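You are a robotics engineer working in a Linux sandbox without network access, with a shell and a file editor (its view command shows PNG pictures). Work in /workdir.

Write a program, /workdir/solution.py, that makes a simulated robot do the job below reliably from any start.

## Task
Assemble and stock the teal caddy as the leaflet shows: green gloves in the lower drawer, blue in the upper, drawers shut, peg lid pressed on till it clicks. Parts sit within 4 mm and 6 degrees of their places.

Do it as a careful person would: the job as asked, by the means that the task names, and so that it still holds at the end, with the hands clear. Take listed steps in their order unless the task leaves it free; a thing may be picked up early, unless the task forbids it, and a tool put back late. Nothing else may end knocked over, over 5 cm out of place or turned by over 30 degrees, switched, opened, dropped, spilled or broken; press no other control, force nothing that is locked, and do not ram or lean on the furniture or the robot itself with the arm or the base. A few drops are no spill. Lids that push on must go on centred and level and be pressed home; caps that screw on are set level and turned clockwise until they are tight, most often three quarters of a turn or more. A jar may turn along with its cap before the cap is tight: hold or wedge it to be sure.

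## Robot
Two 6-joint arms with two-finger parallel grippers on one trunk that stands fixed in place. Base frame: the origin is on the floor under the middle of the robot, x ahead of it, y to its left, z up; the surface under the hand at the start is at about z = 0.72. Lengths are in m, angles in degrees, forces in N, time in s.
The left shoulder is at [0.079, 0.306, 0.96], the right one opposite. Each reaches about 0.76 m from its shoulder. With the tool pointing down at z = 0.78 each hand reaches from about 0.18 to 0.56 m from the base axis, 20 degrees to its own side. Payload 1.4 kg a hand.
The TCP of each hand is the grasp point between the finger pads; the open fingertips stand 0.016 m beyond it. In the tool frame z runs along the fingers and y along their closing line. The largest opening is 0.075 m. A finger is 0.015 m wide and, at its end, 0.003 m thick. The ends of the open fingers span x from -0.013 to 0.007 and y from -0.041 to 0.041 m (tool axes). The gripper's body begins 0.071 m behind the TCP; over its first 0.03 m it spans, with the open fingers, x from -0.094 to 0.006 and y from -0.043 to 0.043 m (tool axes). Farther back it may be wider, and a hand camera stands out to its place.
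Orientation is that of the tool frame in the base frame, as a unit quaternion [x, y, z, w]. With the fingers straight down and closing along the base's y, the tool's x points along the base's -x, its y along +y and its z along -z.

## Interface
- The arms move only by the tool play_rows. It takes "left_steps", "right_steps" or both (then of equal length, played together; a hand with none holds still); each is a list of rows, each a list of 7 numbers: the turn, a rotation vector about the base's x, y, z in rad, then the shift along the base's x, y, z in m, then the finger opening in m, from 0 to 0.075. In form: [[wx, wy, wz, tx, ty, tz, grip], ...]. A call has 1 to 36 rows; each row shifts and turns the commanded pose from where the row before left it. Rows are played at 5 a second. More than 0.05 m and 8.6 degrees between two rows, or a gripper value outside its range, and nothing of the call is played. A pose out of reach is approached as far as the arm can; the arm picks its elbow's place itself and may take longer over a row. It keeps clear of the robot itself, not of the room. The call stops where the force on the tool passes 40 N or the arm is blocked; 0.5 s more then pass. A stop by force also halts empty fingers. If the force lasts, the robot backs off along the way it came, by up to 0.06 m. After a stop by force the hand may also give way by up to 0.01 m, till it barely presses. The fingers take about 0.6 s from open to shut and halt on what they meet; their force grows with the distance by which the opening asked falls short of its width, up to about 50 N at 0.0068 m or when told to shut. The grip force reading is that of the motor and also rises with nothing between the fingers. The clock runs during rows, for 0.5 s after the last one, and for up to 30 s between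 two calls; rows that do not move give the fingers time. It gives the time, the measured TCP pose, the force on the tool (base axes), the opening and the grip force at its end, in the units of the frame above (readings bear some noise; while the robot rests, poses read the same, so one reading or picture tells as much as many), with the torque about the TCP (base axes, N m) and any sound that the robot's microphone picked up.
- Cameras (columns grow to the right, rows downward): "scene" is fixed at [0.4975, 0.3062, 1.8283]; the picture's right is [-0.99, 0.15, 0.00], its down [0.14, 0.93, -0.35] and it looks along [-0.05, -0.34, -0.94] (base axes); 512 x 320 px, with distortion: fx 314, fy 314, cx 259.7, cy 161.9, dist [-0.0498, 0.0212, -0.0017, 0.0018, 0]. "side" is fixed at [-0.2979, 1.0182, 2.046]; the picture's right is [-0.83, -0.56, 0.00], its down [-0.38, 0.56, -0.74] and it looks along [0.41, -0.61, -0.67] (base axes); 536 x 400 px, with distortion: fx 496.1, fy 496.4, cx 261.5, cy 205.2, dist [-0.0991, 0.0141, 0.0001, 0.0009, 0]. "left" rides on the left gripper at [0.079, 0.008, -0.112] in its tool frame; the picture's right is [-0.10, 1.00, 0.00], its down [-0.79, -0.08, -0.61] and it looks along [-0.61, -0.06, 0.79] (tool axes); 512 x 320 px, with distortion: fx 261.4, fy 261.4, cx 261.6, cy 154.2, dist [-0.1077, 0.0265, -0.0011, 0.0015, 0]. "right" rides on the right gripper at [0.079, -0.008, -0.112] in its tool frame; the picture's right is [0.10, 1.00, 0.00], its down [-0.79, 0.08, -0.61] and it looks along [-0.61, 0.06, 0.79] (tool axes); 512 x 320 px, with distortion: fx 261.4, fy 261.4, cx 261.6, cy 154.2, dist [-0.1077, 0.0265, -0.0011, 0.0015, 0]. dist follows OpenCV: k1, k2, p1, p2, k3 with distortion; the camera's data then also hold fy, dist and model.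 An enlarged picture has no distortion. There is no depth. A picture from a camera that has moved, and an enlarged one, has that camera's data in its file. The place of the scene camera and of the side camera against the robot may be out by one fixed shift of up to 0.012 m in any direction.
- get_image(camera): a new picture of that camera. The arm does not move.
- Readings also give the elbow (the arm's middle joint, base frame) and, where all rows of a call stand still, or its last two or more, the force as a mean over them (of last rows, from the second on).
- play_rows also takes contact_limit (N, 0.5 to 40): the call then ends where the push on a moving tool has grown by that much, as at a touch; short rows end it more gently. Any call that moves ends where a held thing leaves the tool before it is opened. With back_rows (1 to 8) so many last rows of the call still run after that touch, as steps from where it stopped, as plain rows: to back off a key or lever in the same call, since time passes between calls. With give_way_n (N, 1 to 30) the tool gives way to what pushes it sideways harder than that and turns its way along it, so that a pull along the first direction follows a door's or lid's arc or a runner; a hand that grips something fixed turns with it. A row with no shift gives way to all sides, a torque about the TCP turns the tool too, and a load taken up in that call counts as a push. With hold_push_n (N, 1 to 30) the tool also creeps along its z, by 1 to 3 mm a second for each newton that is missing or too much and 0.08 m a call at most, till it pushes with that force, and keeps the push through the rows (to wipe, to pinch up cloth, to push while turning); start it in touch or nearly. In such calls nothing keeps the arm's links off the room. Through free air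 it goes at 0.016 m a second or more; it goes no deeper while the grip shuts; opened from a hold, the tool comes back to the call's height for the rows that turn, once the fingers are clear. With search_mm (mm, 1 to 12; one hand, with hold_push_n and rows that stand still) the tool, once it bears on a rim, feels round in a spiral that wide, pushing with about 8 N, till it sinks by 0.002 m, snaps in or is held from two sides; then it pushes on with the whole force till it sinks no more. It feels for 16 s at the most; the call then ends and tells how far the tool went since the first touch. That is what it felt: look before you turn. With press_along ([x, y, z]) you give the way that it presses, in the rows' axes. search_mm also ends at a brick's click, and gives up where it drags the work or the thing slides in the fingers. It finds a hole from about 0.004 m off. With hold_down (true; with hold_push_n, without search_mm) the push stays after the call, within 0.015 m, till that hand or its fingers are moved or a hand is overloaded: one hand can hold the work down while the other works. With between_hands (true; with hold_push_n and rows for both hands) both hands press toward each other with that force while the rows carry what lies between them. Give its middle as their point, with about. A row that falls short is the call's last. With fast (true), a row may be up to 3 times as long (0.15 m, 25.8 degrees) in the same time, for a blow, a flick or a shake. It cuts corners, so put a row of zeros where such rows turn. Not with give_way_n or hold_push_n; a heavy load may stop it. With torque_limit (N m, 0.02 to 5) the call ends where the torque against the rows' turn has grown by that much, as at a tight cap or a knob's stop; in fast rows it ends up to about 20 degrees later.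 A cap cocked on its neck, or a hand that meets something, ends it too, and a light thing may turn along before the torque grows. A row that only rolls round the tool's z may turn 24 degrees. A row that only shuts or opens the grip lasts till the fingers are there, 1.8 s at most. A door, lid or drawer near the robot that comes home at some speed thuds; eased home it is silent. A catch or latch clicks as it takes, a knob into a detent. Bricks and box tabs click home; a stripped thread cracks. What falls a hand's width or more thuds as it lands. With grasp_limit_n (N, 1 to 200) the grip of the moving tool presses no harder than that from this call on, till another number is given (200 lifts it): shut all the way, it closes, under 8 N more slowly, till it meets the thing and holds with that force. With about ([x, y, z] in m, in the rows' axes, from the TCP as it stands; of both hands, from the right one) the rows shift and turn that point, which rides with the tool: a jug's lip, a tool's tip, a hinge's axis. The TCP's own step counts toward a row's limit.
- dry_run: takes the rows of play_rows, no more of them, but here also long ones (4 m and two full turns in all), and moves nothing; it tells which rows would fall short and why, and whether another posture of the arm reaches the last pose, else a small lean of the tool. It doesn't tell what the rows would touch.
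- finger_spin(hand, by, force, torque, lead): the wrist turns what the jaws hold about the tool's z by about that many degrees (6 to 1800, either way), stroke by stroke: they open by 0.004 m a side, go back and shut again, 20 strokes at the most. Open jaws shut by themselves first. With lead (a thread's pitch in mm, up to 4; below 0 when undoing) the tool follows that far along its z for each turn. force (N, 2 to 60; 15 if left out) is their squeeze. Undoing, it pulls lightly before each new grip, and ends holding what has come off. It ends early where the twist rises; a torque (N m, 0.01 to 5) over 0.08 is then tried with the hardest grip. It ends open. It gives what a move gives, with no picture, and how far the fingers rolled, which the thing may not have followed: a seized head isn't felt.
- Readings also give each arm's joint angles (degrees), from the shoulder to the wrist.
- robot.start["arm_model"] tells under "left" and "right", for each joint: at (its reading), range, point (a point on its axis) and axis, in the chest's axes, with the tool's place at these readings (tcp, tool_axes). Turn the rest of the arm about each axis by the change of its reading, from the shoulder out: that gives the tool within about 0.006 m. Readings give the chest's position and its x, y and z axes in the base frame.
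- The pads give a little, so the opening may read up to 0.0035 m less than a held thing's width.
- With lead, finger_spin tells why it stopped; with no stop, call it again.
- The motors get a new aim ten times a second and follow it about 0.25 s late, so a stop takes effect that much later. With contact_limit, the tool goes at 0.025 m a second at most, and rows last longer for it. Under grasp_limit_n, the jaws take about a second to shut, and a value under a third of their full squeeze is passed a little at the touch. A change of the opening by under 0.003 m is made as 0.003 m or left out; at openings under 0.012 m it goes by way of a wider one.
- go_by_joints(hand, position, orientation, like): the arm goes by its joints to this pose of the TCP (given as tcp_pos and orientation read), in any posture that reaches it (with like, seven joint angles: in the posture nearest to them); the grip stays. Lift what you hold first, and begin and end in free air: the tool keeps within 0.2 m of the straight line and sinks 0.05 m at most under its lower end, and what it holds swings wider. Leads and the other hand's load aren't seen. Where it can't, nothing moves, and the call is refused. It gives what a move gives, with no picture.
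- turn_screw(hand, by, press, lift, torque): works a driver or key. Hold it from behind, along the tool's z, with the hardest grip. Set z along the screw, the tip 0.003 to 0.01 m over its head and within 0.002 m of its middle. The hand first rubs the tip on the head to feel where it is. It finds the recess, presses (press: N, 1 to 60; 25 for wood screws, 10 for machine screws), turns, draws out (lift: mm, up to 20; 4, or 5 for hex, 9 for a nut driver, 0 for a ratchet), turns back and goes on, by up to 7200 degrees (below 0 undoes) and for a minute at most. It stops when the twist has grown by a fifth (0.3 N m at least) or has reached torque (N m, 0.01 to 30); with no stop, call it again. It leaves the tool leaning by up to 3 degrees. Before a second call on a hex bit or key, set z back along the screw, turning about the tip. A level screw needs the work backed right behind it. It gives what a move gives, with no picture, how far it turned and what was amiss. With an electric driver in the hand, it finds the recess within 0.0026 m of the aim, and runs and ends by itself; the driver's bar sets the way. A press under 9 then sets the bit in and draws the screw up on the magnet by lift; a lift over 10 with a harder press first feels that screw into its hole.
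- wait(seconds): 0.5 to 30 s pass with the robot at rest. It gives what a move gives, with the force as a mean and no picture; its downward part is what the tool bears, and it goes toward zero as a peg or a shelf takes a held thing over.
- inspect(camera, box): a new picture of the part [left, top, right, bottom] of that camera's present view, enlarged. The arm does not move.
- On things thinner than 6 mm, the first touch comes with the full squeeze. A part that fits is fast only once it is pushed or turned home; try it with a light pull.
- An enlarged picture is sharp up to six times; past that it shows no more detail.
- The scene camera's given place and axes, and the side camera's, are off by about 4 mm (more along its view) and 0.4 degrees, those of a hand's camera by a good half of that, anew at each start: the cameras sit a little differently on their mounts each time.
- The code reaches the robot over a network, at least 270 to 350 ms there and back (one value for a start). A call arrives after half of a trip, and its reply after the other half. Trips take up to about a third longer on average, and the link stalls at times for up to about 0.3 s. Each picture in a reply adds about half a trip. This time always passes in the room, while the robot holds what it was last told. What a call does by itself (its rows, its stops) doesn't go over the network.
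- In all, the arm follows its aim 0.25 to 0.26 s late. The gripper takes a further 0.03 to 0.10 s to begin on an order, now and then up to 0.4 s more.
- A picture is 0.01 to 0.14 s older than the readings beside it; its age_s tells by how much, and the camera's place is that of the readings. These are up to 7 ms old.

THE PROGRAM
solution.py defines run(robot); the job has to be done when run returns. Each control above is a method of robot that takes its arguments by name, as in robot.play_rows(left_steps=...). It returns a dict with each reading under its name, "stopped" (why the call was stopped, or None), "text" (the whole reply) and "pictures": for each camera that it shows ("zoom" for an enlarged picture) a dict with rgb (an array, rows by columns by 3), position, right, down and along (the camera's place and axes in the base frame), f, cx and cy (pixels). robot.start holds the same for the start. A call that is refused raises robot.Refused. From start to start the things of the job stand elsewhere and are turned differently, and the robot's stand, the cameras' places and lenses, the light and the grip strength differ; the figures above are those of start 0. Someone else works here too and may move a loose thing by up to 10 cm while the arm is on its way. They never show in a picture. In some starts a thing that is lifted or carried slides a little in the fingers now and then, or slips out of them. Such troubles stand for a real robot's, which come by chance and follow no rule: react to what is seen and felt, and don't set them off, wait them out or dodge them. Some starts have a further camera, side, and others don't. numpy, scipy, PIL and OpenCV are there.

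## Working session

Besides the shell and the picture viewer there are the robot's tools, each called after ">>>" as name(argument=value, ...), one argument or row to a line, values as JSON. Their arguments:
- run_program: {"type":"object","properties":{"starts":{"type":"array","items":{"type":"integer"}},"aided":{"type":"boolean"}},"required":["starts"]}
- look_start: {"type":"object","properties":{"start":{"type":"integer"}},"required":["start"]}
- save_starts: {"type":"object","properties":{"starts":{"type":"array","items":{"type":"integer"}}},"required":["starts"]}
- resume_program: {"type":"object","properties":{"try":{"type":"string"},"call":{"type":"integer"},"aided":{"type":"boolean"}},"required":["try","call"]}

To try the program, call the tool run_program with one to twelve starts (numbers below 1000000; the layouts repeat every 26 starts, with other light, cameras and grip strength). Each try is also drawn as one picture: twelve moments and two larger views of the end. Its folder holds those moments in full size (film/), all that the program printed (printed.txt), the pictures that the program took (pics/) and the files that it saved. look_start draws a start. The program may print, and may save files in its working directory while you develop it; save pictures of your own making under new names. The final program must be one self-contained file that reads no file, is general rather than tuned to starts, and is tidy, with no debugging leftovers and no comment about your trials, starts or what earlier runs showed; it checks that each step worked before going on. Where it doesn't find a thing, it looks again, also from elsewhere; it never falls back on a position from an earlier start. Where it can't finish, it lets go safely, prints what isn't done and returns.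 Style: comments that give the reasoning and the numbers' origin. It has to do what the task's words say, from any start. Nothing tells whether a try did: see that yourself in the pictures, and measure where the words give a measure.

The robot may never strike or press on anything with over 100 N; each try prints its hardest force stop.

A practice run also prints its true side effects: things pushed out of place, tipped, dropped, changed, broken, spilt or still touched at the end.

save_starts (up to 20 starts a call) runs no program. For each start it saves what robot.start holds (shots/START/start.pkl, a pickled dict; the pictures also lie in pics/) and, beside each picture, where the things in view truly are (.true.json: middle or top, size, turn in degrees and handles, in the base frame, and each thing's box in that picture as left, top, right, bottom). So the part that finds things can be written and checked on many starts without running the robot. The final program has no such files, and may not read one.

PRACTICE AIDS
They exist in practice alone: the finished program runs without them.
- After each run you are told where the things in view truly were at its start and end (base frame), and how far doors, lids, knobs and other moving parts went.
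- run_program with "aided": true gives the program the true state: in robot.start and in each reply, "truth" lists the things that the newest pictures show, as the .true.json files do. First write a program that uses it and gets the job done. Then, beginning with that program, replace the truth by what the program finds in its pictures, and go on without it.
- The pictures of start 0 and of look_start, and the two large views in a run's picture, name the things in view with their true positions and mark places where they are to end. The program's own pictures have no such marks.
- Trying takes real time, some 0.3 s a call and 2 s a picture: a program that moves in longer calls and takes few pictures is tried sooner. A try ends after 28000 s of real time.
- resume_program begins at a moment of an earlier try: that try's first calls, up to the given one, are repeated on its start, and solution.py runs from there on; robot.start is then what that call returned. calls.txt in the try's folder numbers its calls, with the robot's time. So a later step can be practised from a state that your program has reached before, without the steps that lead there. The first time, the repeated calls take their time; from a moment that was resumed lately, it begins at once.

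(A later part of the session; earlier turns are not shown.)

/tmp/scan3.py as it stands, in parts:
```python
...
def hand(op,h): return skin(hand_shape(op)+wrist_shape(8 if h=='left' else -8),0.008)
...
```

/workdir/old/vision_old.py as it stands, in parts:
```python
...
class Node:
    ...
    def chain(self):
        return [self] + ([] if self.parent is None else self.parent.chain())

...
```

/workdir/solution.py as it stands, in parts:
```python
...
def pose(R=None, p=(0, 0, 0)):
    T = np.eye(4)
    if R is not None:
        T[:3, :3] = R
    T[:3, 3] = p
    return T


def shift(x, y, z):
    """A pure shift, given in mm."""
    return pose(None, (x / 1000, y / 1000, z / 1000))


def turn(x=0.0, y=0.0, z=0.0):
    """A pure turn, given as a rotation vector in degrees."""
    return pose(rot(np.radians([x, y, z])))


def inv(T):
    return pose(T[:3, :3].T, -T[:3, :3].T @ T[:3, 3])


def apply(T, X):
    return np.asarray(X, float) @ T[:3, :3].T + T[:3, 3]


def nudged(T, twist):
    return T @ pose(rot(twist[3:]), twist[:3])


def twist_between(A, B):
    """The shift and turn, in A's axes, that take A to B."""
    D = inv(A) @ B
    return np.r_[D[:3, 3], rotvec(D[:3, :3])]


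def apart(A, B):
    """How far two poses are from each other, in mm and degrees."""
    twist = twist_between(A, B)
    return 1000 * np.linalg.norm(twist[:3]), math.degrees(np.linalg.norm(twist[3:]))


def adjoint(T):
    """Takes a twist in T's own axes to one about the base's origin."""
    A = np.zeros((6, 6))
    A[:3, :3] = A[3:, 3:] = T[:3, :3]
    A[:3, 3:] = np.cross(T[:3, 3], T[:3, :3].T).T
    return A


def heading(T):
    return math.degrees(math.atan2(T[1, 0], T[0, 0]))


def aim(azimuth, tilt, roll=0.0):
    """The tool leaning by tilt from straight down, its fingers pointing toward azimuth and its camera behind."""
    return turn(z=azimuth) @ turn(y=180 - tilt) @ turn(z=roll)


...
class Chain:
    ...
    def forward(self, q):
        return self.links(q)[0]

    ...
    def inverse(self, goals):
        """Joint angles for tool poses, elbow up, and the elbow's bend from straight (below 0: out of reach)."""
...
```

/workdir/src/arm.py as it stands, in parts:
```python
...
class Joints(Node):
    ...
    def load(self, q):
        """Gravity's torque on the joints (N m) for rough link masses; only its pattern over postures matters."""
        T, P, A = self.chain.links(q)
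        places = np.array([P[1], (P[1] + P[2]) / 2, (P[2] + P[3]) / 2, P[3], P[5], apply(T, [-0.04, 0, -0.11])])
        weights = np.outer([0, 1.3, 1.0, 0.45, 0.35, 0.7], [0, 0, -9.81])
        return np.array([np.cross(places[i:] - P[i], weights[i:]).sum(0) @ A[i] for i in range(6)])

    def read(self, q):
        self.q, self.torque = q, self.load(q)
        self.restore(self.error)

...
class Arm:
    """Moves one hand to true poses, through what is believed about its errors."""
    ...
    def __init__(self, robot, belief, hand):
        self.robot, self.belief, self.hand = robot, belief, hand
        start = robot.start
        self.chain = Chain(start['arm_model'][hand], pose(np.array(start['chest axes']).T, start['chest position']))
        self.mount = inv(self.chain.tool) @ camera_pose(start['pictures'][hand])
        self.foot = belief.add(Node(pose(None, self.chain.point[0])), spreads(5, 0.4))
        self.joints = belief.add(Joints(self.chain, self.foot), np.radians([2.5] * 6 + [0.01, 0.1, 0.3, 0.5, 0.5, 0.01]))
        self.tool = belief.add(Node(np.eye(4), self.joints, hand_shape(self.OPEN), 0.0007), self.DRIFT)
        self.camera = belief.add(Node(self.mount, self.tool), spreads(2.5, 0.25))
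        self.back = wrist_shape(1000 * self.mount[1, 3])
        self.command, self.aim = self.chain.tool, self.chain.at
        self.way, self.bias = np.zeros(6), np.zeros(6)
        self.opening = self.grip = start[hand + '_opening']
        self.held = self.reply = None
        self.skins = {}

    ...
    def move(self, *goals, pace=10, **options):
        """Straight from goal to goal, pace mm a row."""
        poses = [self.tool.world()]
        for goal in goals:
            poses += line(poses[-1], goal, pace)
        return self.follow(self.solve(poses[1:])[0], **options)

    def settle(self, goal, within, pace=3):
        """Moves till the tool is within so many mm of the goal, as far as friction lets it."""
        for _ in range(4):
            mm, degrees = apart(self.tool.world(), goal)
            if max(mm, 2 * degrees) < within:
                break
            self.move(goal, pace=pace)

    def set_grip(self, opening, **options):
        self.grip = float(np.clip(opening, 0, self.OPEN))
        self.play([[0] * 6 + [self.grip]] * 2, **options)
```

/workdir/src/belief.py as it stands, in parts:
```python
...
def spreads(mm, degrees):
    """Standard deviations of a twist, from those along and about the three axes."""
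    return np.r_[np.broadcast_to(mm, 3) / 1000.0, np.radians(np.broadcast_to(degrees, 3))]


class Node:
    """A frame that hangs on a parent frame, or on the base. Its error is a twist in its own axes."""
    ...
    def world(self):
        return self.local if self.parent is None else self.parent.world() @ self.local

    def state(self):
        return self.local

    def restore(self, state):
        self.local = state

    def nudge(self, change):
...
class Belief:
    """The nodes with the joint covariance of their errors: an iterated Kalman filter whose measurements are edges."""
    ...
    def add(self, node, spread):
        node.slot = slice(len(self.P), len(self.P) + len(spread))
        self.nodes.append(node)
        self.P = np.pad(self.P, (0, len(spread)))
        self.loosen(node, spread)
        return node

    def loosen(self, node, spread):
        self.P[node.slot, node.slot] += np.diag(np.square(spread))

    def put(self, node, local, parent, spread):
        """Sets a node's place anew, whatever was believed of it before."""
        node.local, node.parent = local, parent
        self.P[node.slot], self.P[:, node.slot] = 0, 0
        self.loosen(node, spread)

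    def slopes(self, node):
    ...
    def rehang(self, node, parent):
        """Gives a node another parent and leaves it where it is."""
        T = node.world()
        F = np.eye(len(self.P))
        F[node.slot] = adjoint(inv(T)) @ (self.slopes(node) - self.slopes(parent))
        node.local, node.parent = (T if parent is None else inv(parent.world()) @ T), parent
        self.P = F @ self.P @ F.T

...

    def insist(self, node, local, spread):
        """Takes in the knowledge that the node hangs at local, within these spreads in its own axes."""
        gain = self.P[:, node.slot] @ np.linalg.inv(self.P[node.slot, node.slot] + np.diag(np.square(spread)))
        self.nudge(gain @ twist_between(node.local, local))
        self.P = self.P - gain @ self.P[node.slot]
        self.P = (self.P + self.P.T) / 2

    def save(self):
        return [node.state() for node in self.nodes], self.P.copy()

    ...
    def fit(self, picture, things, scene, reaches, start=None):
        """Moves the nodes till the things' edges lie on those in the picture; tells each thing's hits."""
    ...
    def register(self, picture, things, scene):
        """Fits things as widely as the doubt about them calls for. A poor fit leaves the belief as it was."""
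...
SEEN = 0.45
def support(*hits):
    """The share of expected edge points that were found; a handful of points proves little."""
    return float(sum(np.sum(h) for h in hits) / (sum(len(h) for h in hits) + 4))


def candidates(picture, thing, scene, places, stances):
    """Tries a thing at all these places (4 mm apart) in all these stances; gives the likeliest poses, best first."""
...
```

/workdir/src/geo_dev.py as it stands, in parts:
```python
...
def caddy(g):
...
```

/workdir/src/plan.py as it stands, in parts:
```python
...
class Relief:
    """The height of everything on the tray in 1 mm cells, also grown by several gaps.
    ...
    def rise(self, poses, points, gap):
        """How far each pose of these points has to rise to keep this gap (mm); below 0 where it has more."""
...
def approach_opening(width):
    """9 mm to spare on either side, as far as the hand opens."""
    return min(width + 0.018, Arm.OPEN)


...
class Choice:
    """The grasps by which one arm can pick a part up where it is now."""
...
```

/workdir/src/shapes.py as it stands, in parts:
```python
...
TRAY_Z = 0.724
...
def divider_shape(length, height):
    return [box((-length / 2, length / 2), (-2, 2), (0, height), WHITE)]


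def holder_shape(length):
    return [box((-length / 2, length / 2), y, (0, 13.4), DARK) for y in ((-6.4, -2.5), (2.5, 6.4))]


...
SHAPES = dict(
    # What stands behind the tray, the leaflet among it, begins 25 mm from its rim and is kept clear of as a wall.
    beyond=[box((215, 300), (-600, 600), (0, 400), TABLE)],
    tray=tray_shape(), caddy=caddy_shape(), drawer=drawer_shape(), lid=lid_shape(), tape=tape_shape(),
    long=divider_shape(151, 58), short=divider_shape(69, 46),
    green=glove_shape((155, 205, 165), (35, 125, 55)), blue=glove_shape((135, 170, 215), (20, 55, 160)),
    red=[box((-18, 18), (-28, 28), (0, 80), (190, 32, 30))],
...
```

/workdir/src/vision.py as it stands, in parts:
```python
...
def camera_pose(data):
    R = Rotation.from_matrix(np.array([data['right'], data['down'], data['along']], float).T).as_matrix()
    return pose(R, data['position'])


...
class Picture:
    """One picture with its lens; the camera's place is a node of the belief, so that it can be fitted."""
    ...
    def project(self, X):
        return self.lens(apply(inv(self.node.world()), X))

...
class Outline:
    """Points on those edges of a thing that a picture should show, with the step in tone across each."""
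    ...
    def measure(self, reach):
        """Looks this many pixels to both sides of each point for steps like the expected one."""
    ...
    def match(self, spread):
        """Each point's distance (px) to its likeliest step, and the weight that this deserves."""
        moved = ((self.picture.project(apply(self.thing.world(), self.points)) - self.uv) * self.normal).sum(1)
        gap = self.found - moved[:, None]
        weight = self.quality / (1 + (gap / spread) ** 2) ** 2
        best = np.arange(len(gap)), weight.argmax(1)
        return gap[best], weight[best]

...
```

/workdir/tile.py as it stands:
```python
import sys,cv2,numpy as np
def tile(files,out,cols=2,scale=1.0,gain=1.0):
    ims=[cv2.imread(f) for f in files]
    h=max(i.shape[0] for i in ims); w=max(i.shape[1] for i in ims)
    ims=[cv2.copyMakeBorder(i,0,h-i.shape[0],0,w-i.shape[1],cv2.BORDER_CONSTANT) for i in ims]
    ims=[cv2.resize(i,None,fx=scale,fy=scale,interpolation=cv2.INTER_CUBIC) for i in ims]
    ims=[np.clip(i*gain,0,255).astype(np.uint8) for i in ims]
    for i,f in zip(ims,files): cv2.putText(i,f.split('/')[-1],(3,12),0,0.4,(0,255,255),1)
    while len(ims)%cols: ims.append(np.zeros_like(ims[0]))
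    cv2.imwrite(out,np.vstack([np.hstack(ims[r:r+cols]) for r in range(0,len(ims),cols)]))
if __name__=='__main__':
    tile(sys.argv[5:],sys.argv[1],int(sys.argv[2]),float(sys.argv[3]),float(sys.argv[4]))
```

```bash
cd /workdir && mkdir -p old/exp && mv src/exp*.py src/geo_dev.py old/exp/ && mv G.pkl views9.pkl old/ 
python3 - <<'EOF'
import re
s=open('src/belief.py').read()
s=s.replace('''    def loosen(self, node, spread):
        self.P[node.slot, node.slot] += np.diag(np.square(spread))

    def put(self, node, local, parent, spread):
        """Sets a node's place anew, whatever was believed of it before."""
        node.local, node.parent = local, parent
        self.P[node.slot], self.P[:, node.slot] = 0, 0
        self.loosen(node, spread)
''','''    def loosen(self, node, spread, frame=None):
        """Adds doubt about a node, along its own axes or those of a frame given in them."""
        root = np.diag(spread) if frame is None else adjoint(frame) * spread
        self.P[node.slot, node.slot] += root @ root.T

    def put(self, node, local, parent, spread, frame=None):
        """Sets a node's place anew, whatever was believed of it before."""
        node.local, node.parent = local, parent
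        self.P[node.slot], self.P[:, node.slot] = 0, 0
        self.loosen(node, spread, frame)
''')
a=s.index('    def insist('); b=s.index('    def save(self)')
s=s[:a]+s[b:]
s=s.replace('''    def state(self):
        return self.local

    def restore(self, state):
        self.local = state
''','''    def state(self):
        return self.local, self.parent

    def restore(self, state):
        self.local, self.parent = state
''')
open('src/belief.py','w').write(s)
s=open('src/shapes.py').read()
s=s.replace("long=divider_shape(151, 58), short=divider_shape(69, 46),","long=divider_shape(151, 58), short=divider_shape(69, 46),\n    long_holder=holder_shape(79), short_holder=holder_shape(40),")
open('src/shapes.py','w').write(s)
EOF
cat > src/bench.py <<'EOF'


# ---------------------------------------------------------------- finding things and handling them

class Trouble(Exception):
    """Something did not go as planned; another attempt may mend it."""


class Thing(Node):
    def __init__(self, kind):
        super().__init__(np.eye(4), None, SHAPES[kind], 0.003 if kind == 'tray' else 0.0005)
        self.kind = kind
        corners = np.vstack([s.corners for s in self.solids])
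        self.low, self.high = corners.min(0), corners.max(0)

    def skin(self):
        return skin(self.solids, 0.004)


def mosaic(tiles):
    """One picture from enlarged parts of the same view."""
    f = tiles[0]['f']
    spans = [(np.array([[0, 0], t['rgb'].shape[1::-1]]) - (t['cx'], t['cy'])) * f / t['f'] for t in tiles]
    low, high = np.min(spans, (0, 1)), np.max(spans, (0, 1))
    rgb = np.zeros(np.r_[(high - low)[::-1], 3].astype(int), np.uint8)
    for tile, span in zip(tiles, spans):
        M = np.c_[np.eye(2) * f / tile['f'], span[0] - low]
        cv2.warpAffine(np.asarray(tile['rgb'], np.uint8), M, rgb.shape[1::-1], rgb, cv2.INTER_LINEAR, cv2.BORDER_TRANSPARENT)
    return dict(rgb=rgb, f=f, cx=-low[0], cy=-low[1])


def grid(T, x, y):
    """Places 4 mm apart, up to x and y mm from the middle of T."""
    return apply(T, np.array(np.meshgrid(np.arange(-x, x, 4), np.arange(-y, y, 4), [0])).reshape(3, -1).T / 1000)


# What lies on the tray, large and plain things first, with the turns (degrees) in which each looks different.
YAWS = dict(caddy=range(0, 360, 4), drawer=range(0, 360, 6), lid=range(0, 180, 6), long=range(0, 180, 4),
            green=range(0, 180, 8), blue=range(0, 180, 8), red=range(0, 180, 12), tape=[0], pink=[0], yellow=[0],
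            purple=[0], brown=[0], short=range(0, 180, 8))
COUNTS = dict(drawer=2, short=3)
# A thing that stands on the tray is level and at its height, wherever else it may be.
STANDING = spreads([30, 30, 0.2], [0.1, 0.1, 20])


class Bench:
    """The tray with what stands on it, and the two arms that work there."""

    def __init__(self, robot):
        self.robot, self.belief = robot, Belief()
        self.overhead = self.belief.add(Node(camera_pose(robot.start['pictures']['scene'])), spreads(8, 0.4))
        self.arms = [Arm(robot, self.belief, hand) for hand in ('left', 'right')]
        self.tray = self.new('tray')
        self.things, self.missing = [], [self.new(kind) for kind in YAWS for _ in range(COUNTS.get(kind, 1))]
        self.caddy = self.missing[0]
        self.working = None

    def new(self, kind):
        return self.belief.add(Thing(kind), STANDING)

    def scene(self):
        return [self.tray] + self.things + [arm.tool for arm in self.arms]

    def standing(self):
        return [t for t in self.things if all(t is not arm.held for arm in self.arms)]

    def relief(self, *without):
        return Relief([self.tray] + [t for t in self.standing() if t not in without], self.tray)

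    # ---- looking from above

    def search(self, picture, thing, places, stances):
        """Puts a thing where it fits the picture best, if it fits anywhere."""
        saved = self.belief.save()
        best = (SEEN, None)
        for T in candidates(picture, thing, [self.tray] if thing is not self.tray else [], places, stances):
            self.belief.restore(saved)
            self.belief.put(thing, T, None, STANDING)
            hits = self.belief.fit(picture, [thing], self.scene(), (6, 4, 3))
            best = max(best, (support(*hits.values()), self.belief.save()), key=lambda result: result[0])
        self.belief.restore(best[1] or saved)
        note('search', thing.kind, best[0], thing.world()[:2, 3] * 1000, heading(thing.world()))  #dev
        return best[1] is not None

    def free_places(self):
        places = grid(self.tray.world(), 185, 385)
        for t in self.standing():
            X = apply(inv(t.world()), places)
            places = places[~((X > t.low - 0.008) & (X < t.high + 0.008))[:, :2].all(1)]
        return places

    def find_tray(self):
        for arm in self.arms:
            self.park(arm)
        for _ in range(3):
            self.view = Picture(self.robot.get_image(camera='scene')['pictures']['scene'], self.overhead)
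            if self.search(self.view, self.tray, grid(pose(None, (0.55, 0, TRAY_Z)), 200, 300),
                           [turn(z=yaw) for yaw in range(-30, 31, 2)]):
                return
        raise Trouble('the parts tray is not seen')

    def overview(self):
        """The tray from the scene camera, in strips enlarged to about a pixel a millimetre."""
        self.use(None)
        uv = self.view.project(apply(self.tray.world(), list(itertools.product((-0.21, 0.21), (-0.41, 0.41), (0, 0.1)))))
        (left, top), (right, bottom) = np.maximum(uv.min(0), 0), np.minimum(uv.max(0), self.view.size)
        height = (right - left) * self.view.size[1] / self.view.size[0]
        tops = np.linspace(top, max(top, bottom - height), math.ceil((bottom - top) / (0.95 * height)))
        boxes = [[round(v) for v in (left, y, right, y + height)] for y in tops]
        return Picture(mosaic([self.robot.inspect(camera='scene', box=b)['pictures']['zoom'] for b in boxes]), self.overhead)

    def survey(self):
        """Checks that everything is where it is believed to be, and searches the tray for what is not."""
        picture = self.overview()
        for thing in list(self.missing):
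            if self.search(picture, thing, self.free_places(), [turn(z=yaw) for yaw in YAWS[thing.kind]]):
                self.missing.remove(thing)
                self.things.append(thing)
                if thing.kind + '_holder' in SHAPES:
                    holder = self.new(thing.kind + '_holder')
                    self.belief.put(holder, np.eye(4), thing, spreads([1, 0.3, 0.1], 0.3))
                    self.belief.rehang(holder, None)
                    self.things.append(holder)
        show(self, picture, 'survey')  #dev

    # ---- looking with a hand's camera

    def look(self, arm, *wanted):
        """Fits the fingers, then what stands, then what is held. Raises Trouble if a wanted thing doesn't show."""
        picture, scene = arm.picture(), self.scene()
        hits = self.belief.register(picture, [arm.tool], scene)
        if arm.held:
            # The pads fix a held thing across their faces; along them it may have slid or swung.
            self.belief.loosen(arm.held, spreads([1.5, 0.1, 1.5], [0.1, 1.5, 0.1]), inv(arm.held.local))
            hits.update(self.belief.register(picture, [arm.held], scene))
        for thing in wanted:
            if thing.parent is None:
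                self.belief.loosen(thing, spreads([1.5, 1.5, 0.1], [0.05, 0.05, 1]))
        hits.update(self.belief.register(picture, self.standing(), scene))
        show(self, picture, arm.hand, hits)  #dev
        for thing in wanted:
            if support(hits.get(thing, [])) < SEEN:
                raise Trouble(f'the {thing.kind} is not where it was')
        return picture

    def calibrate(self, arm):
        """A few looks at the tray from well above it teach the belief the arm's errors."""
        side = 1 if arm.hand == 'left' else -1
        for x, y, z, azimuth, tilt in (-110, 180, 230, 0, 5), (-90, 130, 200, -35, 20), (-60, 200, 190, 20, 30), (-110, 90, 190, 0, 12):
            spot = apply(self.tray.world(), (x / 1000, side * y / 1000, z / 1000))
            self.travel(arm, pose(None, spot) @ aim(side * azimuth, tilt))
            self.look(arm)
        arm.calibrated = True

    # ---- moving

    def use(self, arm):
        """One arm works at a time; the other waits beside the trunk, out of the way and out of the scene camera's view."""
        if self.working not in (None, arm):
            self.park(self.working)
        self.working = arm
        if arm and not arm.calibrated:
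            self.calibrate(arm)

    def park(self, arm):
        side = 1 if arm.hand == 'left' else -1
        self.travel(arm, pose(None, (0.2, side * 0.45, 0.96)) @ aim(side * 45, 10))

    def body(self, arm):
        """Points all over the hand and what it holds, in the tool's frame."""
        points = arm.skin(max(arm.grip, arm.opening))
        return np.vstack([points, apply(arm.held.local, arm.held.skin())]) if arm.held else points

    def travel(self, arm, goal):
        """Up, across by the joints, which keeps every pose on the way in reach, and down."""
        start = arm.tool.world()
        a, b = arm.chain.inverse([start, goal])[0]
        steps = 2 + int(np.abs(b - a).max() / 0.03)
        poses = [start] + [arm.chain.forward(a + (b - a) * k / steps) for k in range(1, steps)] + [goal]
        rises = np.zeros(len(poses))
        if self.things:
            rises = np.maximum(self.relief().rise(poses, self.body(arm), 14) + 0.008, 0)
            rises = np.max([rises, np.r_[rises[1:], 0], np.r_[0, rises[:-1]]], 0)
            rises = np.minimum(np.maximum.accumulate(rises), np.maximum.accumulate(rises[::-1])[::-1])
        poses = [shift(0, 0, 1000 * rise) @ T for rise, T in zip(rises, poses)]
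        self.go(arm, poses[0], pace=12)
        self.go(arm, *poses[1:], pace=30)
        self.go(arm, goal, pace=10)

    def go(self, arm, *goals, **options):
        if max(apart(arm.tool.world(), T)[0] for T in goals) > 0.3 or len(goals) > 1:
            stopped = arm.move(*goals, **options)
            if stopped:
                raise Trouble(f'the {arm.hand} arm was stopped: {stopped}')

    def pick(self, arm, part, grasp, width):
        """Comes down on a part in steps, looking at each, and shuts the fingers on it."""
        self.use(arm)
        arm.grip = approach_opening(width)
        self.travel(arm, shift(0, 0, 45) @ part.world() @ grasp)
        self.look(arm, part)
        for height in 22, 0:
            self.go(arm, shift(0, 0, height) @ part.world() @ grasp, pace=5)
            self.look(arm, part)
        arm.settle(part.world() @ grasp, 1.0)
        arm.set_grip(0, grasp_limit_n=SQUEEZE.get(part.kind, 200))
        # The pads give, so the opening reads up to 3.5 mm less than the part is wide.
        if not -0.0045 < arm.opening - width < 0.003:
            raise Trouble(f'the fingers shut to {1000 * arm.opening:.1f} mm on the {part.kind}')
        slack = twist_between(part.world() @ grasp, arm.tool.world()) * (1, 0, 1, 0, 1, 0)
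        self.belief.put(part, inv(nudged(grasp, slack)), arm.tool, spreads([2, 0.3, 2], [0.5, 2, 0.5]), grasp)
        arm.held = part

    def let_go(self, arm, parent, opening):
        part, arm.held = arm.held, None
        self.belief.rehang(part, parent)
        self.belief.loosen(part, spreads(1.5, 1.5))
        arm.set_grip(opening)


# Things that may give in a grip are held with this many newtons; all others with the full squeeze.
SQUEEZE = dict(green=20, blue=20, red=20, purple=20, yellow=25, tape=25, pink=30, brown=30)
EOF
cat > src/debug.py <<'EOF'


# ---------------------------------------------------------------- development only
import pickle, sys, types, time, os
np.set_printoptions(precision=2, suppress=True, linewidth=220)
DEV = types.SimpleNamespace(calls=0, truth={}, t0=time.time(), show=True, quiet=False)


def note(*a):
    print(f'[{DEV.calls}]', *[f'{x:.2f}' if isinstance(x, (float, np.floating)) else x for x in a])


def tw(A, B):
    t = twist_between(A, B)
    return np.r_[t[:3] * 1000, np.degrees(t[3:])]


class Counted:
    def __init__(self, robot):
        self.robot, self.start, self.Refused = robot, robot.start, robot.Refused

    def __getattr__(self, name):
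        def call(**kw):
            r = getattr(self.robot, name)(**kw)
            DEV.calls += 1
            if r.get('truth'):
                DEV.truth = r['truth']
            return r
        return call


def tell(arm):
    r = arm.reply
    text = [l for l in r['text'].splitlines() if any(w in l.lower() for w in ('sound', 'click', 'thud', 'heard', 'felt', 'sank', 'touch'))]
    if not DEV.quiet or text or r['stopped']:
        note(' ', arm.hand[0], 'tcp', arm.tool.world()[:3, 3] * 1000, 'lag', (arm.chain.forward(arm.joints.q)[:3, 3] - arm.chain.forward(arm.aim)[:3, 3]) * 1000,
             'F', r[arm.hand + '_ft_force'], 'op', 1000 * arm.opening, r['stopped'] or '', *text)


def show(bench, pic, name, hits=None):
    if hits is not None:
        note('look', name, ' '.join(f"{getattr(t, 'kind', 'hand')}:{support(h):.2f}/{len(h)}" for t, h in hits.items() if len(h) > 8))
    if not DEV.show:
        return
    scale = 2 if pic.size[1] < 400 else 1
    im = cv2.resize(np.clip(pic.rgb[:, :, ::-1] * 1.3, 0, 255).astype(np.uint8), None, fx=scale, fy=scale, interpolation=cv2.INTER_CUBIC)
    scene = bench.scene()
    for t in scene:
        o = Outline(pic, t, scene, 5)
        if len(o.points):
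            o.measure(3)
            for (u, v), w, s in zip((o.uv + 0.5) * scale - 0.5, o.match(2.0)[1], o.clear):
                cv2.circle(im, (int(round(u)), int(round(v))), 1, (0, 255, 0) if w > 0.25 else ((0, 0, 255) if s else (255, 0, 255)), -1)
    cv2.imwrite(f'o{DEV.calls:03d}_{name}.jpg', im, [cv2.IMWRITE_JPEG_QUALITY, 88])


class Saver(pickle.Pickler):
    def persistent_id(self, obj):
        if isinstance(obj, Counted):
            return ('robot',)
        if isinstance(obj, type) and globals().get(obj.__name__) is obj and obj is not Rotation:
            return ('class', obj.__name__)
        return None

    def reducer_override(self, obj):
        if not isinstance(obj, type) and globals().get(type(obj).__name__) is type(obj) and not isinstance(obj, Counted):
            state = {k: v for k, v in obj.__dict__.items()}
            if isinstance(obj, Thing):
                state['solids'] = None
            if isinstance(obj, Arm):
                state['skins'], state['reply'] = {}, None
            return object.__new__, (type(obj),), state
        return NotImplemented


def checkpoint(job, name):
    note('checkpoint', name, f'real {time.time() - DEV.t0:.0f} s')
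    with open(f'ck{DEV.calls:03d}.pkl', 'wb') as f:
        Saver(f).dump(job)


def load_job(path, robot):
    class Loader(pickle.Unpickler):
        def persistent_load(self, pid):
            return robot if pid[0] == 'robot' else globals()[pid[1]]
    job = Loader(open(path, 'rb')).load()
    DEV.calls = int(os.path.basename(path)[2:-4])
    for n in job.belief.nodes:
        if isinstance(n, Thing):
            n.solids = SHAPES[n.kind]
    return job
EOF
cat > build.py <<'EOF'
"""build.py [final] | [main file] [checkpoint]"""
import sys,re
mods=['kin','shapes','vision','belief','arm','plan','bench','job']
src=''.join(open(f'/workdir/src/{m}.py').read() for m in mods)
a=sys.argv[1:]
if a[:1]==['final']:
    src=''.join(l for l in src.splitlines(True) if not l.rstrip().endswith('#dev'))
else:
    src+=open('/workdir/src/debug.py').read()
    ck=[x for x in a if x.endswith('.pkl')]
    src+=f"\nRESUME = {('/workdir/'+ck[0]) if ck else None!r}\n"
    for x in a:
        if x.endswith('.py'): src+='\n\n'+open(x).read()
        elif '=' in x: src+=x+'\n'
compile(src,'solution.py','exec')
open('/workdir/solution.py','w').write(src)
EOF
sed -i 's/        self.held = self.reply = None/        self.held = self.reply = None\n        self.calibrated = False/' src/arm.py
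cat > src/job.py <<'EOF'


class Job(Bench):
    pass
EOF
mkdir -p t && cat > t/a.py <<'EOF'
def run(robot):
    robot = Counted(robot)
    job = Job(robot)
    job.find_tray()
    job.survey()
    for arm in job.arms:
        job.use(arm)
        note(arm.hand, np.degrees(arm.joints.error), tw(arm.mount, arm.camera.local))
    for t in job.things:
        note(t.kind, t.world()[:3, 3] * 1000, heading(t.world()))
    checkpoint(job, 'calibrated')
EOF
python3 build.py t/a.py
```

```text
(no output)
```

>>> run_program(
  starts=[12],
)

```text
start 12: the program ran to its end; ended at 120 s after 38 calls; force stops 0; side effects: none; picture: runs/012_start12/film.png
truly, at the start (base frame, m): long divider middle [0.57, -0.21, 0.753], turned 0.0 degrees; short divider middle [0.405, -0.07, 0.747], turned -90.0 degrees; short divider middle [0.405, -0.112, 0.747], turned -90.0 degrees; short divider middle [0.405, -0.154, 0.747], turned -90.0 degrees; white drawer middle [0.565, 0.32, 0.746], turned -90.0 degrees; white drawer middle [0.565, 0.193, 0.746], turned -90.0 degrees; green glove bundle middle [0.38, 0.325, 0.734], turned -90.0 degrees; blue glove bundle middle [0.38, 0.23, 0.734], turned -90.0 degrees; plaster tape roll middle [0.355, 0.15, 0.736], turned -90.0 degrees; pink lotion bottle middle [0.43, -0.335, 0.78], turned -90.0 degrees; red dressing carton middle [0.43, -0.255, 0.764], turned -90.0 degrees; brown antiseptic bottle middle [0.345, -0.205, 0.763], turned -90.0 degrees; yellow cotton bud tub middle [0.345, -0.27, 0.764], turned -90.0 degrees; purple gauze roll middle [0.345, -0.34, 0.761], turned -90.0 degrees; peg lid middle [0.575, -0.31, 0.746], turned -90.0 degrees; grey parts tray middle [0.48, -0.005, 0.729], turned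 -90.0 degrees
truly, at the end (base frame, m): long divider middle [0.57, -0.21, 0.753], turned 0.0 degrees; short divider middle [0.405, -0.07, 0.747], turned -90.0 degrees; short divider middle [0.405, -0.112, 0.747], turned -90.0 degrees; short divider middle [0.405, -0.154, 0.747], turned -90.0 degrees; white drawer middle [0.565, 0.32, 0.746], turned -90.0 degrees; white drawer middle [0.565, 0.193, 0.746], turned -90.0 degrees; green glove bundle middle [0.38, 0.325, 0.734], turned -90.0 degrees; blue glove bundle middle [0.38, 0.23, 0.734], turned -90.0 degrees; plaster tape roll middle [0.355, 0.15, 0.736], turned -90.0 degrees; pink lotion bottle middle [0.43, -0.335, 0.78], turned -90.0 degrees; red dressing carton middle [0.43, -0.255, 0.764], turned -90.0 degrees; brown antiseptic bottle middle [0.345, -0.205, 0.763], turned -90.0 degrees; yellow cotton bud tub middle [0.345, -0.27, 0.764], turned -90.0 degrees; purple gauze roll middle [0.345, -0.34, 0.761], turned -90.0 degrees; peg lid middle [0.575, -0.31, 0.746], turned -90.0 degrees; grey parts tray middle [0.48, -0.005, 0.729], turned -90.0 degrees
-0.6, -0.8, -0.3] op 75.00 
[29] look right hand:0.76/135 caddy:0.83/306 drawer:0.77/20 drawer:0.61/26 lid:0.81/67 long:0.83/24 long_holder:0.31/14 red:0.79/48 tape:0.73/11 pink:0.76/55 yellow:0.75/20 purple:0.66/41 brown:0.80/42 short:0.83/19 short_holder:0.53/18 short:0.83/20 short_holder:0.35/18 short:0.83/19 short_holder:0.61/18
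[30]   r tcp [ 385.49 -134.09  924.34] lag [1.24 0.34 0.25] F [-3.2, -1.2, -0.9] op 75.00 
[31]   r tcp [ 383.38 -132.74  924.12] lag [-0.79  1.77  0.12] F [3.4, 0.6, 0.3] op 75.00 
[32] look right hand:0.82/135 caddy:0.88/342 drawer:0.28/12 lid:0.76/89 long:0.88/32 long_holder:0.25/20 green:0.91/43 blue:0.86/53 tape:0.89/82 short:0.85/22 short_holder:0.57/10 short:0.71/10 short:0.85/23 short_holder:0.52/23
[33]   r tcp [ 415.17 -206.31  914.8 ] lag [ 0.46 -1.84  0.42] F [0.2, 0.2, 1.0] op 75.00 
[34]   r tcp [ 414.16 -204.44  914.36] lag [-0.38  0.42  0.36] F [0.7, 0.6, 0.4] op 75.00 
[35] look right hand:0.65/177 caddy:0.86/261 lid:0.77/103 long:0.84/29 long_holder:0.68/26 red:0.79/36 pink:0.62/52
[36]   r tcp [363.56 -94.47 913.05] lag [-0.08  0.6  -0.77] F [-0.2, -1.5, 0.1] op 75.00 
[37]   r tcp [364.04 -94.75 913.22] lag [ 0.37  0.34 -0.8 ] F [0.3, 0.8, -0.7] op 75.00 
[38] look right hand:0.79/135 caddy:0.77/260 drawer:0.86/52 drawer:0.74/35 lid:0.82/59 blue:0.61/11 red:0.92/57 tape:0.88/62 pink:0.67/43 yellow:0.76/18 brown:0.51/14 short:0.86/25 short_holder:0.10/23 short:0.86/24 short_holder:0.59/21 short:0.85/23 short_holder:0.57/22
[38] right [ 0.7  -0.41  0.33 -0.44  0.97  1.05  0.    0.04  0.03 -0.03  0.12 -0.  ] [-0.39 -0.58  3.27  0.04 -0.04  0.05]
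[38] caddy [557.96 -13.78 723.8 ] 0.41
[38] drawer [566.45 322.93 724.02] 0.24
[38] drawer [567.26 195.79 724.13] 0.13
[38] lid [ 570.57 -307.03  723.99] 0.28
[38] long [ 564.74 -206.82  723.97] 0.35
[38] long_holder [ 564.53 -206.81  723.97] 0.39
[38] green [370.51 326.61 723.94] 179.82
[38] blue [371.27 231.79 723.96] 179.94
[38] red [ 424.72 -253.05  723.97] 0.46
[38] tape [346.97 151.67 724.08] 1.49
[38] pink [ 424.76 -332.49  724.03] 5.21
[38] yellow [ 339.64 -268.34  724.01] -0.09
[38] purple [ 340.95 -338.35  724.02] 5.70
[38] brown [ 339.6  -203.49  723.98] 4.89
[38] short [ 397.46 -110.11  724.03] 0.51
[38] short_holder [ 397.51 -110.09  724.03] 0.52
[38] short [ 398.41 -152.17  724.04] 0.49
[38] short_holder [ 398.59 -152.17  724.04] 0.50
[38] short [397.11 -68.14 724.02] 0.69
[38] short_holder [397.44 -68.16 724.03] 0.67
[38] checkpoint calibrated real 175 s
```

```bash
cd /workdir && grep -v " tcp " runs/012_start12/printed.txt | cut -c1-260 | head -32; ls runs/012_start12; tail -3 runs/012_start12/calls.txt; python3 tile.py v/a.png 2 0.8 1 runs/012_start12/o0{14,17,20,29,32,35}*.jpg
```

```text
[7] search tray 0.94 [478.62  -6.02] 0.10
[9] search caddy 0.67 [560.52 -14.96] 0.08
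[9] search drawer 0.77 [570.8  322.37] -0.10
[9] search drawer 0.72 [570.55 196.32] -0.26
[9] search lid 0.65 [ 571.06 -306.05] -0.01
[9] search long 0.81 [ 566.45 -206.2 ] -0.22
[9] search green 0.90 [375.2  328.85] 179.16
[9] search blue 0.85 [375.06 234.63] 179.42
[9] search red 0.65 [ 424.73 -250.42] 0.16
[9] search tape 0.90 [350.21 155.12] 1.41
[9] search pink 0.73 [ 423.61 -329.25] 0.29
[9] search yellow 0.68 [ 338.64 -265.01] -1.51
[9] search purple 0.85 [ 340.22 -334.83] 6.57
[9] search brown 0.79 [ 339.22 -199.94] -0.06
[9] search short 0.76 [ 398.16 -106.69] -0.03
[9] search short 0.76 [ 398.29 -148.81] -0.28
[9] search short 0.76 [397.97 -64.62] -0.16
[13] look left hand:0.72/127 caddy:0.65/300 drawer:0.73/56 drawer:0.69/113 lid:0.73/11 long:0.64/23 long_holder:0.80/17 green:0.45/69 blue:0.43/77 tape:0.44/61 short:0.82/18 short_holder:0.47/14 short:0.77/21 short_holder:0.59/20
[16] look left hand:0.76/126 caddy:0.78/260 drawer:0.90/41 drawer:0.77/137 lid:0.50/10 long:0.35/11 red:0.80/28 pink:0.81/24 yellow:0.79/23 purple:0.64/22 brown:0.82/34 short:0.81/17 short:0.81/17 short:0.83/19 short_holder:0.71/19
[19] look left hand:0.73/154 caddy:0.71/264 drawer:0.77/100 drawer:0.80/109
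[22] look left hand:0.80/124 caddy:0.72/297 drawer:0.59/92 drawer:0.70/63 lid:0.85/78 long:0.72/24 long_holder:0.72/22 green:0.78/47 blue:0.82/50 red:0.80/20 tape:0.86/24 short:0.83/23 short_holder:0.63/21 short:0.85/23 short_holder:0.48/14 short:0.84/21 short
[22] left [ 0.51  0.82  0.4   1.65  1.46  5.33  0.   -0.    0.09  0.18  0.21 -0.  ] [ 0.17  3.83 -1.53  0.02  0.08 -0.09]
[29] look right hand:0.76/135 caddy:0.83/306 drawer:0.77/20 drawer:0.61/26 lid:0.81/67 long:0.83/24 long_holder:0.31/14 red:0.79/48 tape:0.73/11 pink:0.76/55 yellow:0.75/20 purple:0.66/41 brown:0.80/42 short:0.83/19 short_holder:0.53/18 short:0.83/20 short_hol
[32] look right hand:0.82/135 caddy:0.88/342 drawer:0.28/12 lid:0.76/89 long:0.88/32 long_holder:0.25/20 green:0.91/43 blue:0.86/53 tape:0.89/82 short:0.85/22 short_holder:0.57/10 short:0.71/10 short:0.85/23 short_holder:0.52/23
[35] look right hand:0.65/177 caddy:0.86/261 lid:0.77/103 long:0.84/29 long_holder:0.68/26 red:0.79/36 pink:0.62/52
[38] look right hand:0.79/135 caddy:0.77/260 drawer:0.86/52 drawer:0.74/35 lid:0.82/59 blue:0.61/11 red:0.92/57 tape:0.88/62 pink:0.67/43 yellow:0.76/18 brown:0.51/14 short:0.86/25 short_holder:0.10/23 short:0.86/24 short_holder:0.59/21 short:0.85/23 short_hol
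[38] right [ 0.7  -0.41  0.33 -0.44  0.97  1.05  0.    0.04  0.03 -0.03  0.12 -0.  ] [-0.39 -0.58  3.27  0.04 -0.04  0.05]
[38] caddy [557.96 -13.78 723.8 ] 0.41
[38] drawer [566.45 322.93 724.02] 0.24
[38] drawer [567.26 195.79 724.13] 0.13
[38] lid [ 570.57 -307.03  723.99] 0.28
[38] long [ 564.74 -206.82  723.97] 0.35
calls.txt
ck038.pkl
film
film.png
o009_survey.jpg
o013_left.jpg
o016_left.jpg
o019_left.jpg
o022_left.jpg
o029_right.jpg
o032_right.jpg
o035_right.jpg
o038_right.jpg
pics
printed.txt
solution.py
36 118.8 s play_rows
37 119.8 s play_rows
38 120.1 s get_image[ WARN:0@0.011] global loadsave.cpp:275 findDecoder imread_('runs/012_start12/o014*.jpg'): can't open/read file: check file path/integrity
[ WARN:0@0.011] global loadsave.cpp:275 findDecoder imread_('runs/012_start12/o017*.jpg'): can't open/read file: check file path/integrity
[ WARN:0@0.011] global loadsave.cpp:275 findDecoder imread_('runs/012_start12/o020*.jpg'): can't open/read file: check file path/integrity
Traceback (most recent call last):
  File "/workdir/tile.py", line 12, in <module>
    tile(sys.argv[5:],sys.argv[1],int(sys.argv[2]),float(sys.argv[3]),float(sys.argv[4]))
    ~~~~^^^^^^^^^^^^^^^^^^^^^^^^^^^^^^^^^^^^^^^^^^^^^^^^^^^^^^^^^^^^^^^^^^^^^^^^^^^^^^^^^
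  File "/workdir/tile.py", line 4, in tile
    h=max(i.shape[0] for i in ims); w=max(i.shape[1] for i in ims)
  File "/workdir/tile.py", line 4, in <genexpr>
    h=max(i.shape[0] for i in ims); w=max(i.shape[1] for i in ims)
          ^^^^^^^
AttributeError: 'NoneType' object has no attribute 'shape'
```

```bash
cd /workdir && python3 tile.py v/a.png 2 0.8 1 runs/012_start12/o0{13,19,22,29,32,35}*.jpg; sed -n 1,38p runs/012_start12/calls.txt | tr '\n' ';'
```

```text
1 8.0 s play_rows;2 12.7 s play_rows;3 13.7 s play_rows;4 21.7 s play_rows;5 22.9 s play_rows;6 23.9 s play_rows;7 24.2 s get_image;8 25.8 s inspect;9 26.2 s inspect;10 44.8 s play_rows;11 46.4 s play_rows;12 47.4 s play_rows;13 47.7 s get_image;14 60.6 s play_rows;15 61.6 s play_rows;16 61.9 s get_image;17 68.7 s play_rows;18 69.7 s play_rows;19 70.0 s get_image;20 74.0 s play_rows;21 75.0 s play_rows;22 75.3 s get_image;23 84.2 s play_rows;24 87.6 s play_rows;25 88.6 s play_rows;26 96.8 s play_rows;27 98.4 s play_rows;28 99.4 s play_rows;29 99.7 s get_image;30 105.1 s play_rows;31 106.2 s play_rows;32 106.5 s get_image;33 113.5 s play_rows;34 114.5 s play_rows;35 114.8 s get_image;36 118.8 s play_rows;37 119.8 s play_rows;38 120.1 s get_image;
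```

View /workdir/v/a.png

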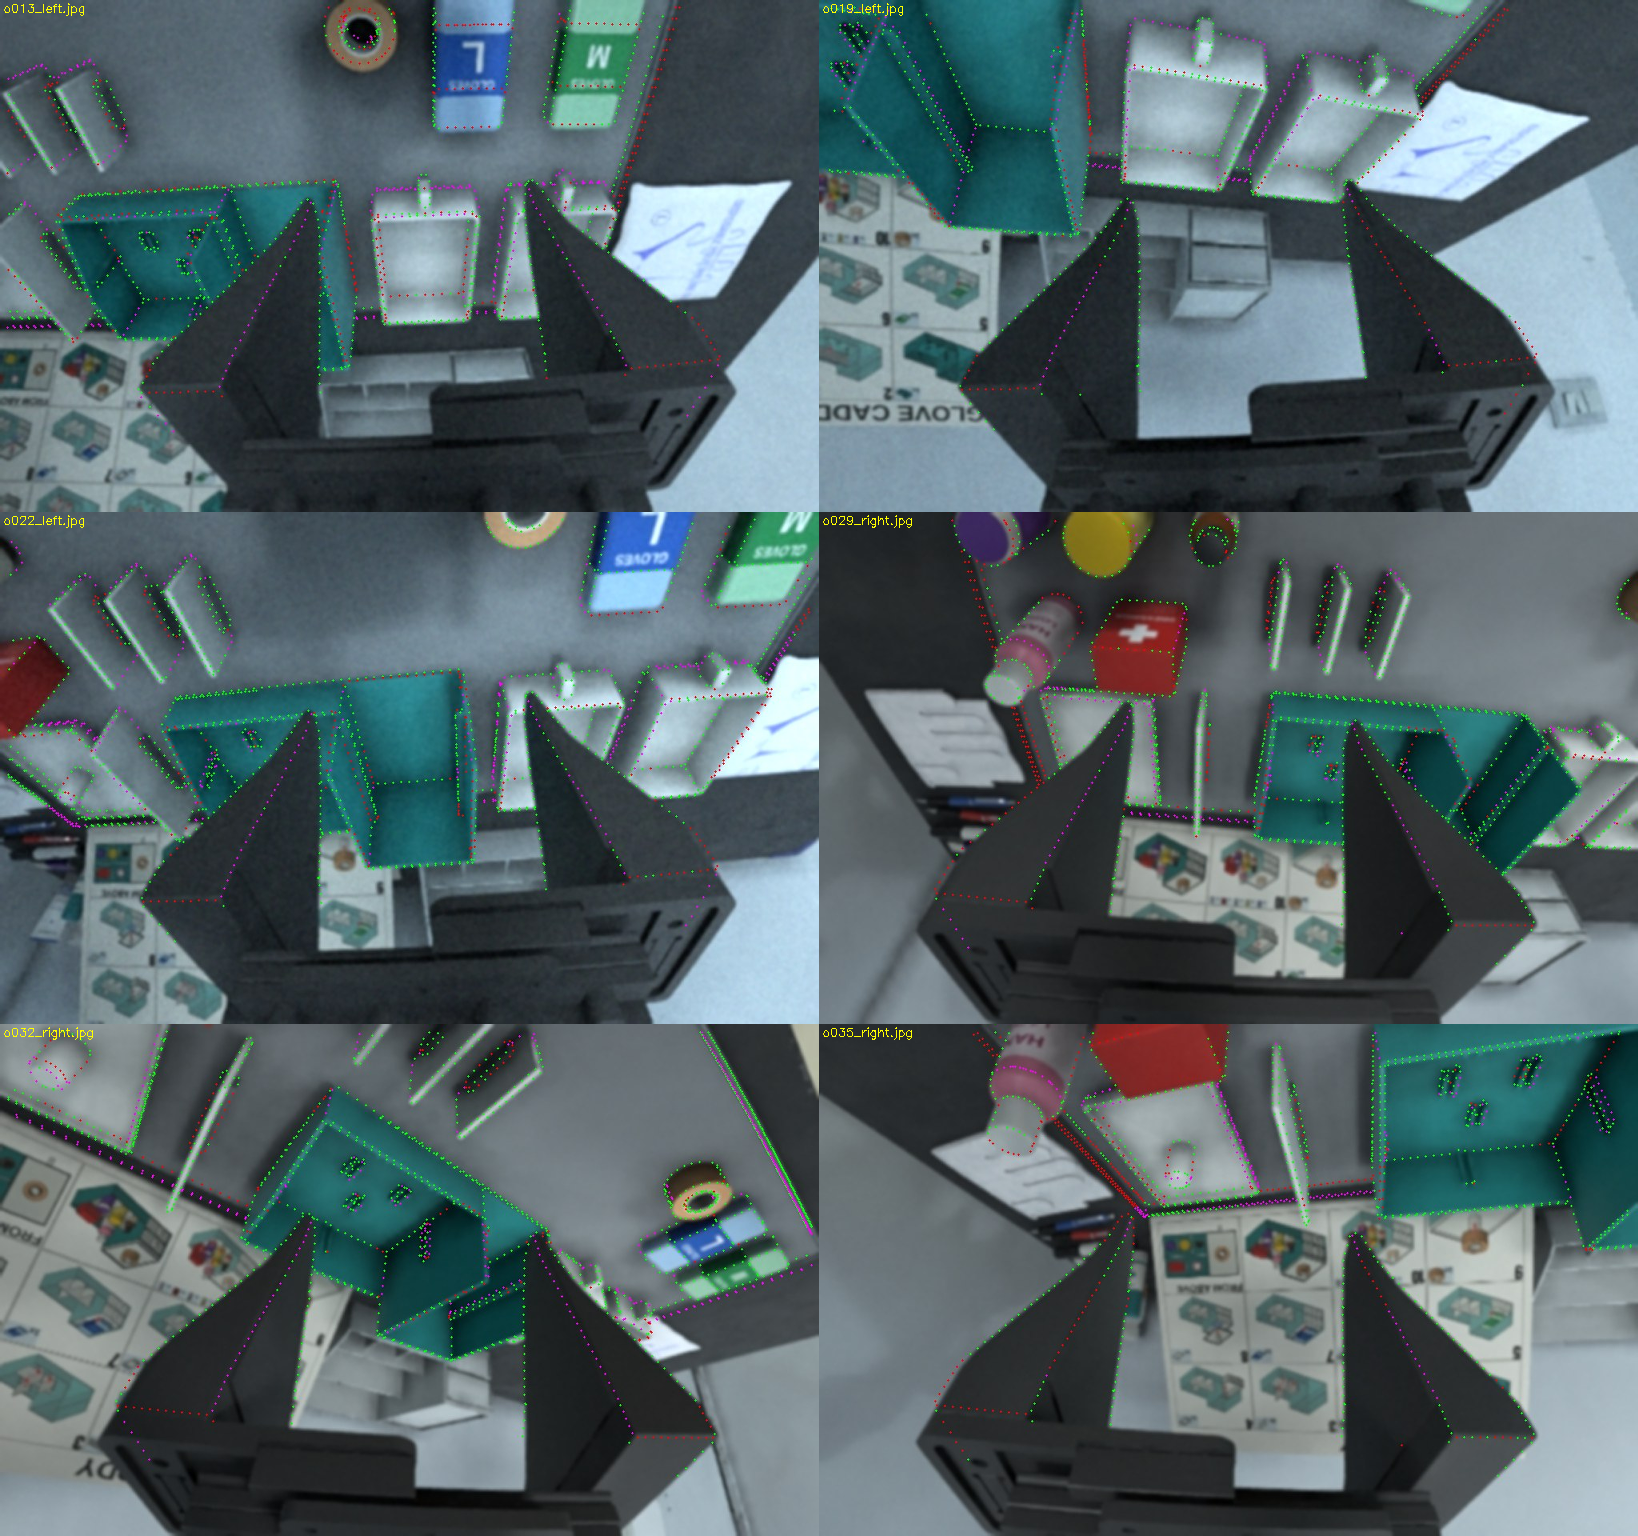

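View /workdir/runs/012_start12/o009_survey.jpg

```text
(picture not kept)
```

```bash
cd /workdir && python3 - <<'EOF'
s=open('src/debug.py').read()
s=s.replace('''        self.robot, self.start, self.Refused = robot, robot.start, robot.Refused
''','''        self.robot, self.start, self.Refused = robot, robot.start, robot.Refused
        self.log('start', {}, self.start)

    def log(self, name, kw, r):
        if not getattr(self.robot, 'replay', False):
            r = dict(r, pictures={c: {k: v for k, v in p.items() if k != 'rgb'} for c, p in (r.get('pictures') or {}).items()})
            with open('replies.pkl', 'ab') as f:
                pickle.dump((DEV.calls, name, kw, r), f)
''')
s=s.replace('''            DEV.calls += 1
''','''            DEV.calls += 1
            self.log(name, kw, r)
''')
open('src/debug.py','w').write(s)
s=open('src/bench.py').read()
a=s.index('    def overview(self)'); b=s.index('    def survey(self)')
s=s[:a]+'''    def overview(self):
        """The tray from the scene camera, in tiles enlarged three times: about a pixel a millimetre."""
        self.use(None)
        uv = self.view.project(apply(self.tray.world(), list(itertools.product((-0.2, 0.2), (-0.4, 0.4), (0, 0.1)))))
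        low, high, size = np.maximum(uv.min(0), 0), np.minimum(uv.max(0), self.view.size), self.view.size // 3
        corners = [np.linspace(min(a, b - s), b - s, math.ceil((b - a) / (0.93 * s))) for a, b, s in zip(low, high, size)]
        boxes = [np.r_[corner, corner + size].astype(int).tolist() for corner in itertools.product(*corners)]
        return Picture(mosaic([self.robot.inspect(camera='scene', box=b)['pictures']['zoom'] for b in boxes]), self.overhead)

'''+s[b:]
open('src/bench.py','w').write(s)
EOF
cat > replay.py <<'EOF'
"""replay.py rundir [prof] : runs the present solution.py on the recorded replies"""
import sys,os,pickle,cv2,glob
d=os.path.abspath(sys.argv[1])
def records(d):
    out=[]
    with open(d+'/replies.pkl','rb') as f:
        while True:
            try: out.append(pickle.load(f))
            except EOFError: return out
class R:
    replay=True
    class Refused(Exception): pass
    def __init__(s,d):
        s.d=d; s.rec=records(d); s.start=s.fill(s.rec.pop(0))
    def fill(s,rec):
        n,name,kw,r=rec
        for c,p in r['pictures'].items():
            f=f'{s.d}/pics/{n:03d}_{c}.png'
            if os.path.exists(f): p['rgb']=cv2.imread(f)[:,:,::-1].copy()
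        return r
    def __getattr__(s,name):
        def call(**kw):
            # skips surplus moves, repeats missing ones
            if name in('get_image','inspect'):
                while s.rec and s.rec[0][1]!=name: s.last=s.rec.pop(0)
            elif s.rec and s.rec[0][1]!=name: return s.fill(s.last)
            if not s.rec: raise SystemExit
            rec=s.rec.pop(0)
            if name=='play_rows': s.last=rec
            return s.fill(rec)
        return call
if __name__=='__main__':
    ns={'__name__':'sol'}; exec(compile(open('/workdir/solution.py').read(),'/workdir/solution.py','exec'),ns)
    os.makedirs('/tmp/rp',exist_ok=True); os.chdir('/tmp/rp'); [os.remove(f) for f in glob.glob('*')]
    r=R(d)
    if 'prof' in sys.argv:
        import cProfile,pstats
        ns['DEV'].show=False
        pr=cProfile.Profile()
        try: pr.runcall(ns['run'],r)
        except SystemExit: pass
        pstats.Stats(pr).sort_stats('cumtime').print_stats(32)
    else: ns['run'](r)
EOF
cat > t/a.py <<'EOF'
def run(robot):
    robot = Counted(robot)
    job = Job(robot)
    job.find_tray()
    job.survey()
    part = [t for t in job.things if t.kind == 'long'][0]
    job.use(job.arms[1])
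    checkpoint(job, 'calibrated')
    arm = job.arms[1]
    relief = job.relief()
    seats = [job.caddy.world() @ shift(0, -51, 3) @ turn(z=y) for y in (90, -90)]
    choice = Choice(arm, part, relief)
    value, _, way, grasp, width = choice.best([[shift(0, 0, 65) @ s, s] for s in seats], [0, 0], job.relief(part))
    note(value, way, tw(np.eye(4), grasp))
    job.pick(arm, part, grasp, width)
    job.go(arm, shift(0, 0, 25) @ arm.tool.world(), pace=3)
    job.look(arm, part)
    note('in hand', tw(inv(grasp), part.local))
    seat = lambda: job.caddy.world() @ shift(0, -51, 3) @ turn(z=(90, -90)[way])
    job.travel(arm, seat() @ shift((-7, 7)[way], 0, 68) @ inv(part.local))
    job.look(arm, part, job.caddy)
    note('in hand', tw(inv(grasp), part.local), 'off', tw(seat(), part.world()))
    job.way, job.grasp = way, grasp
    checkpoint(job, 'above')
EOF
python3 build.py t/a.py
```

```text
(no output)
```

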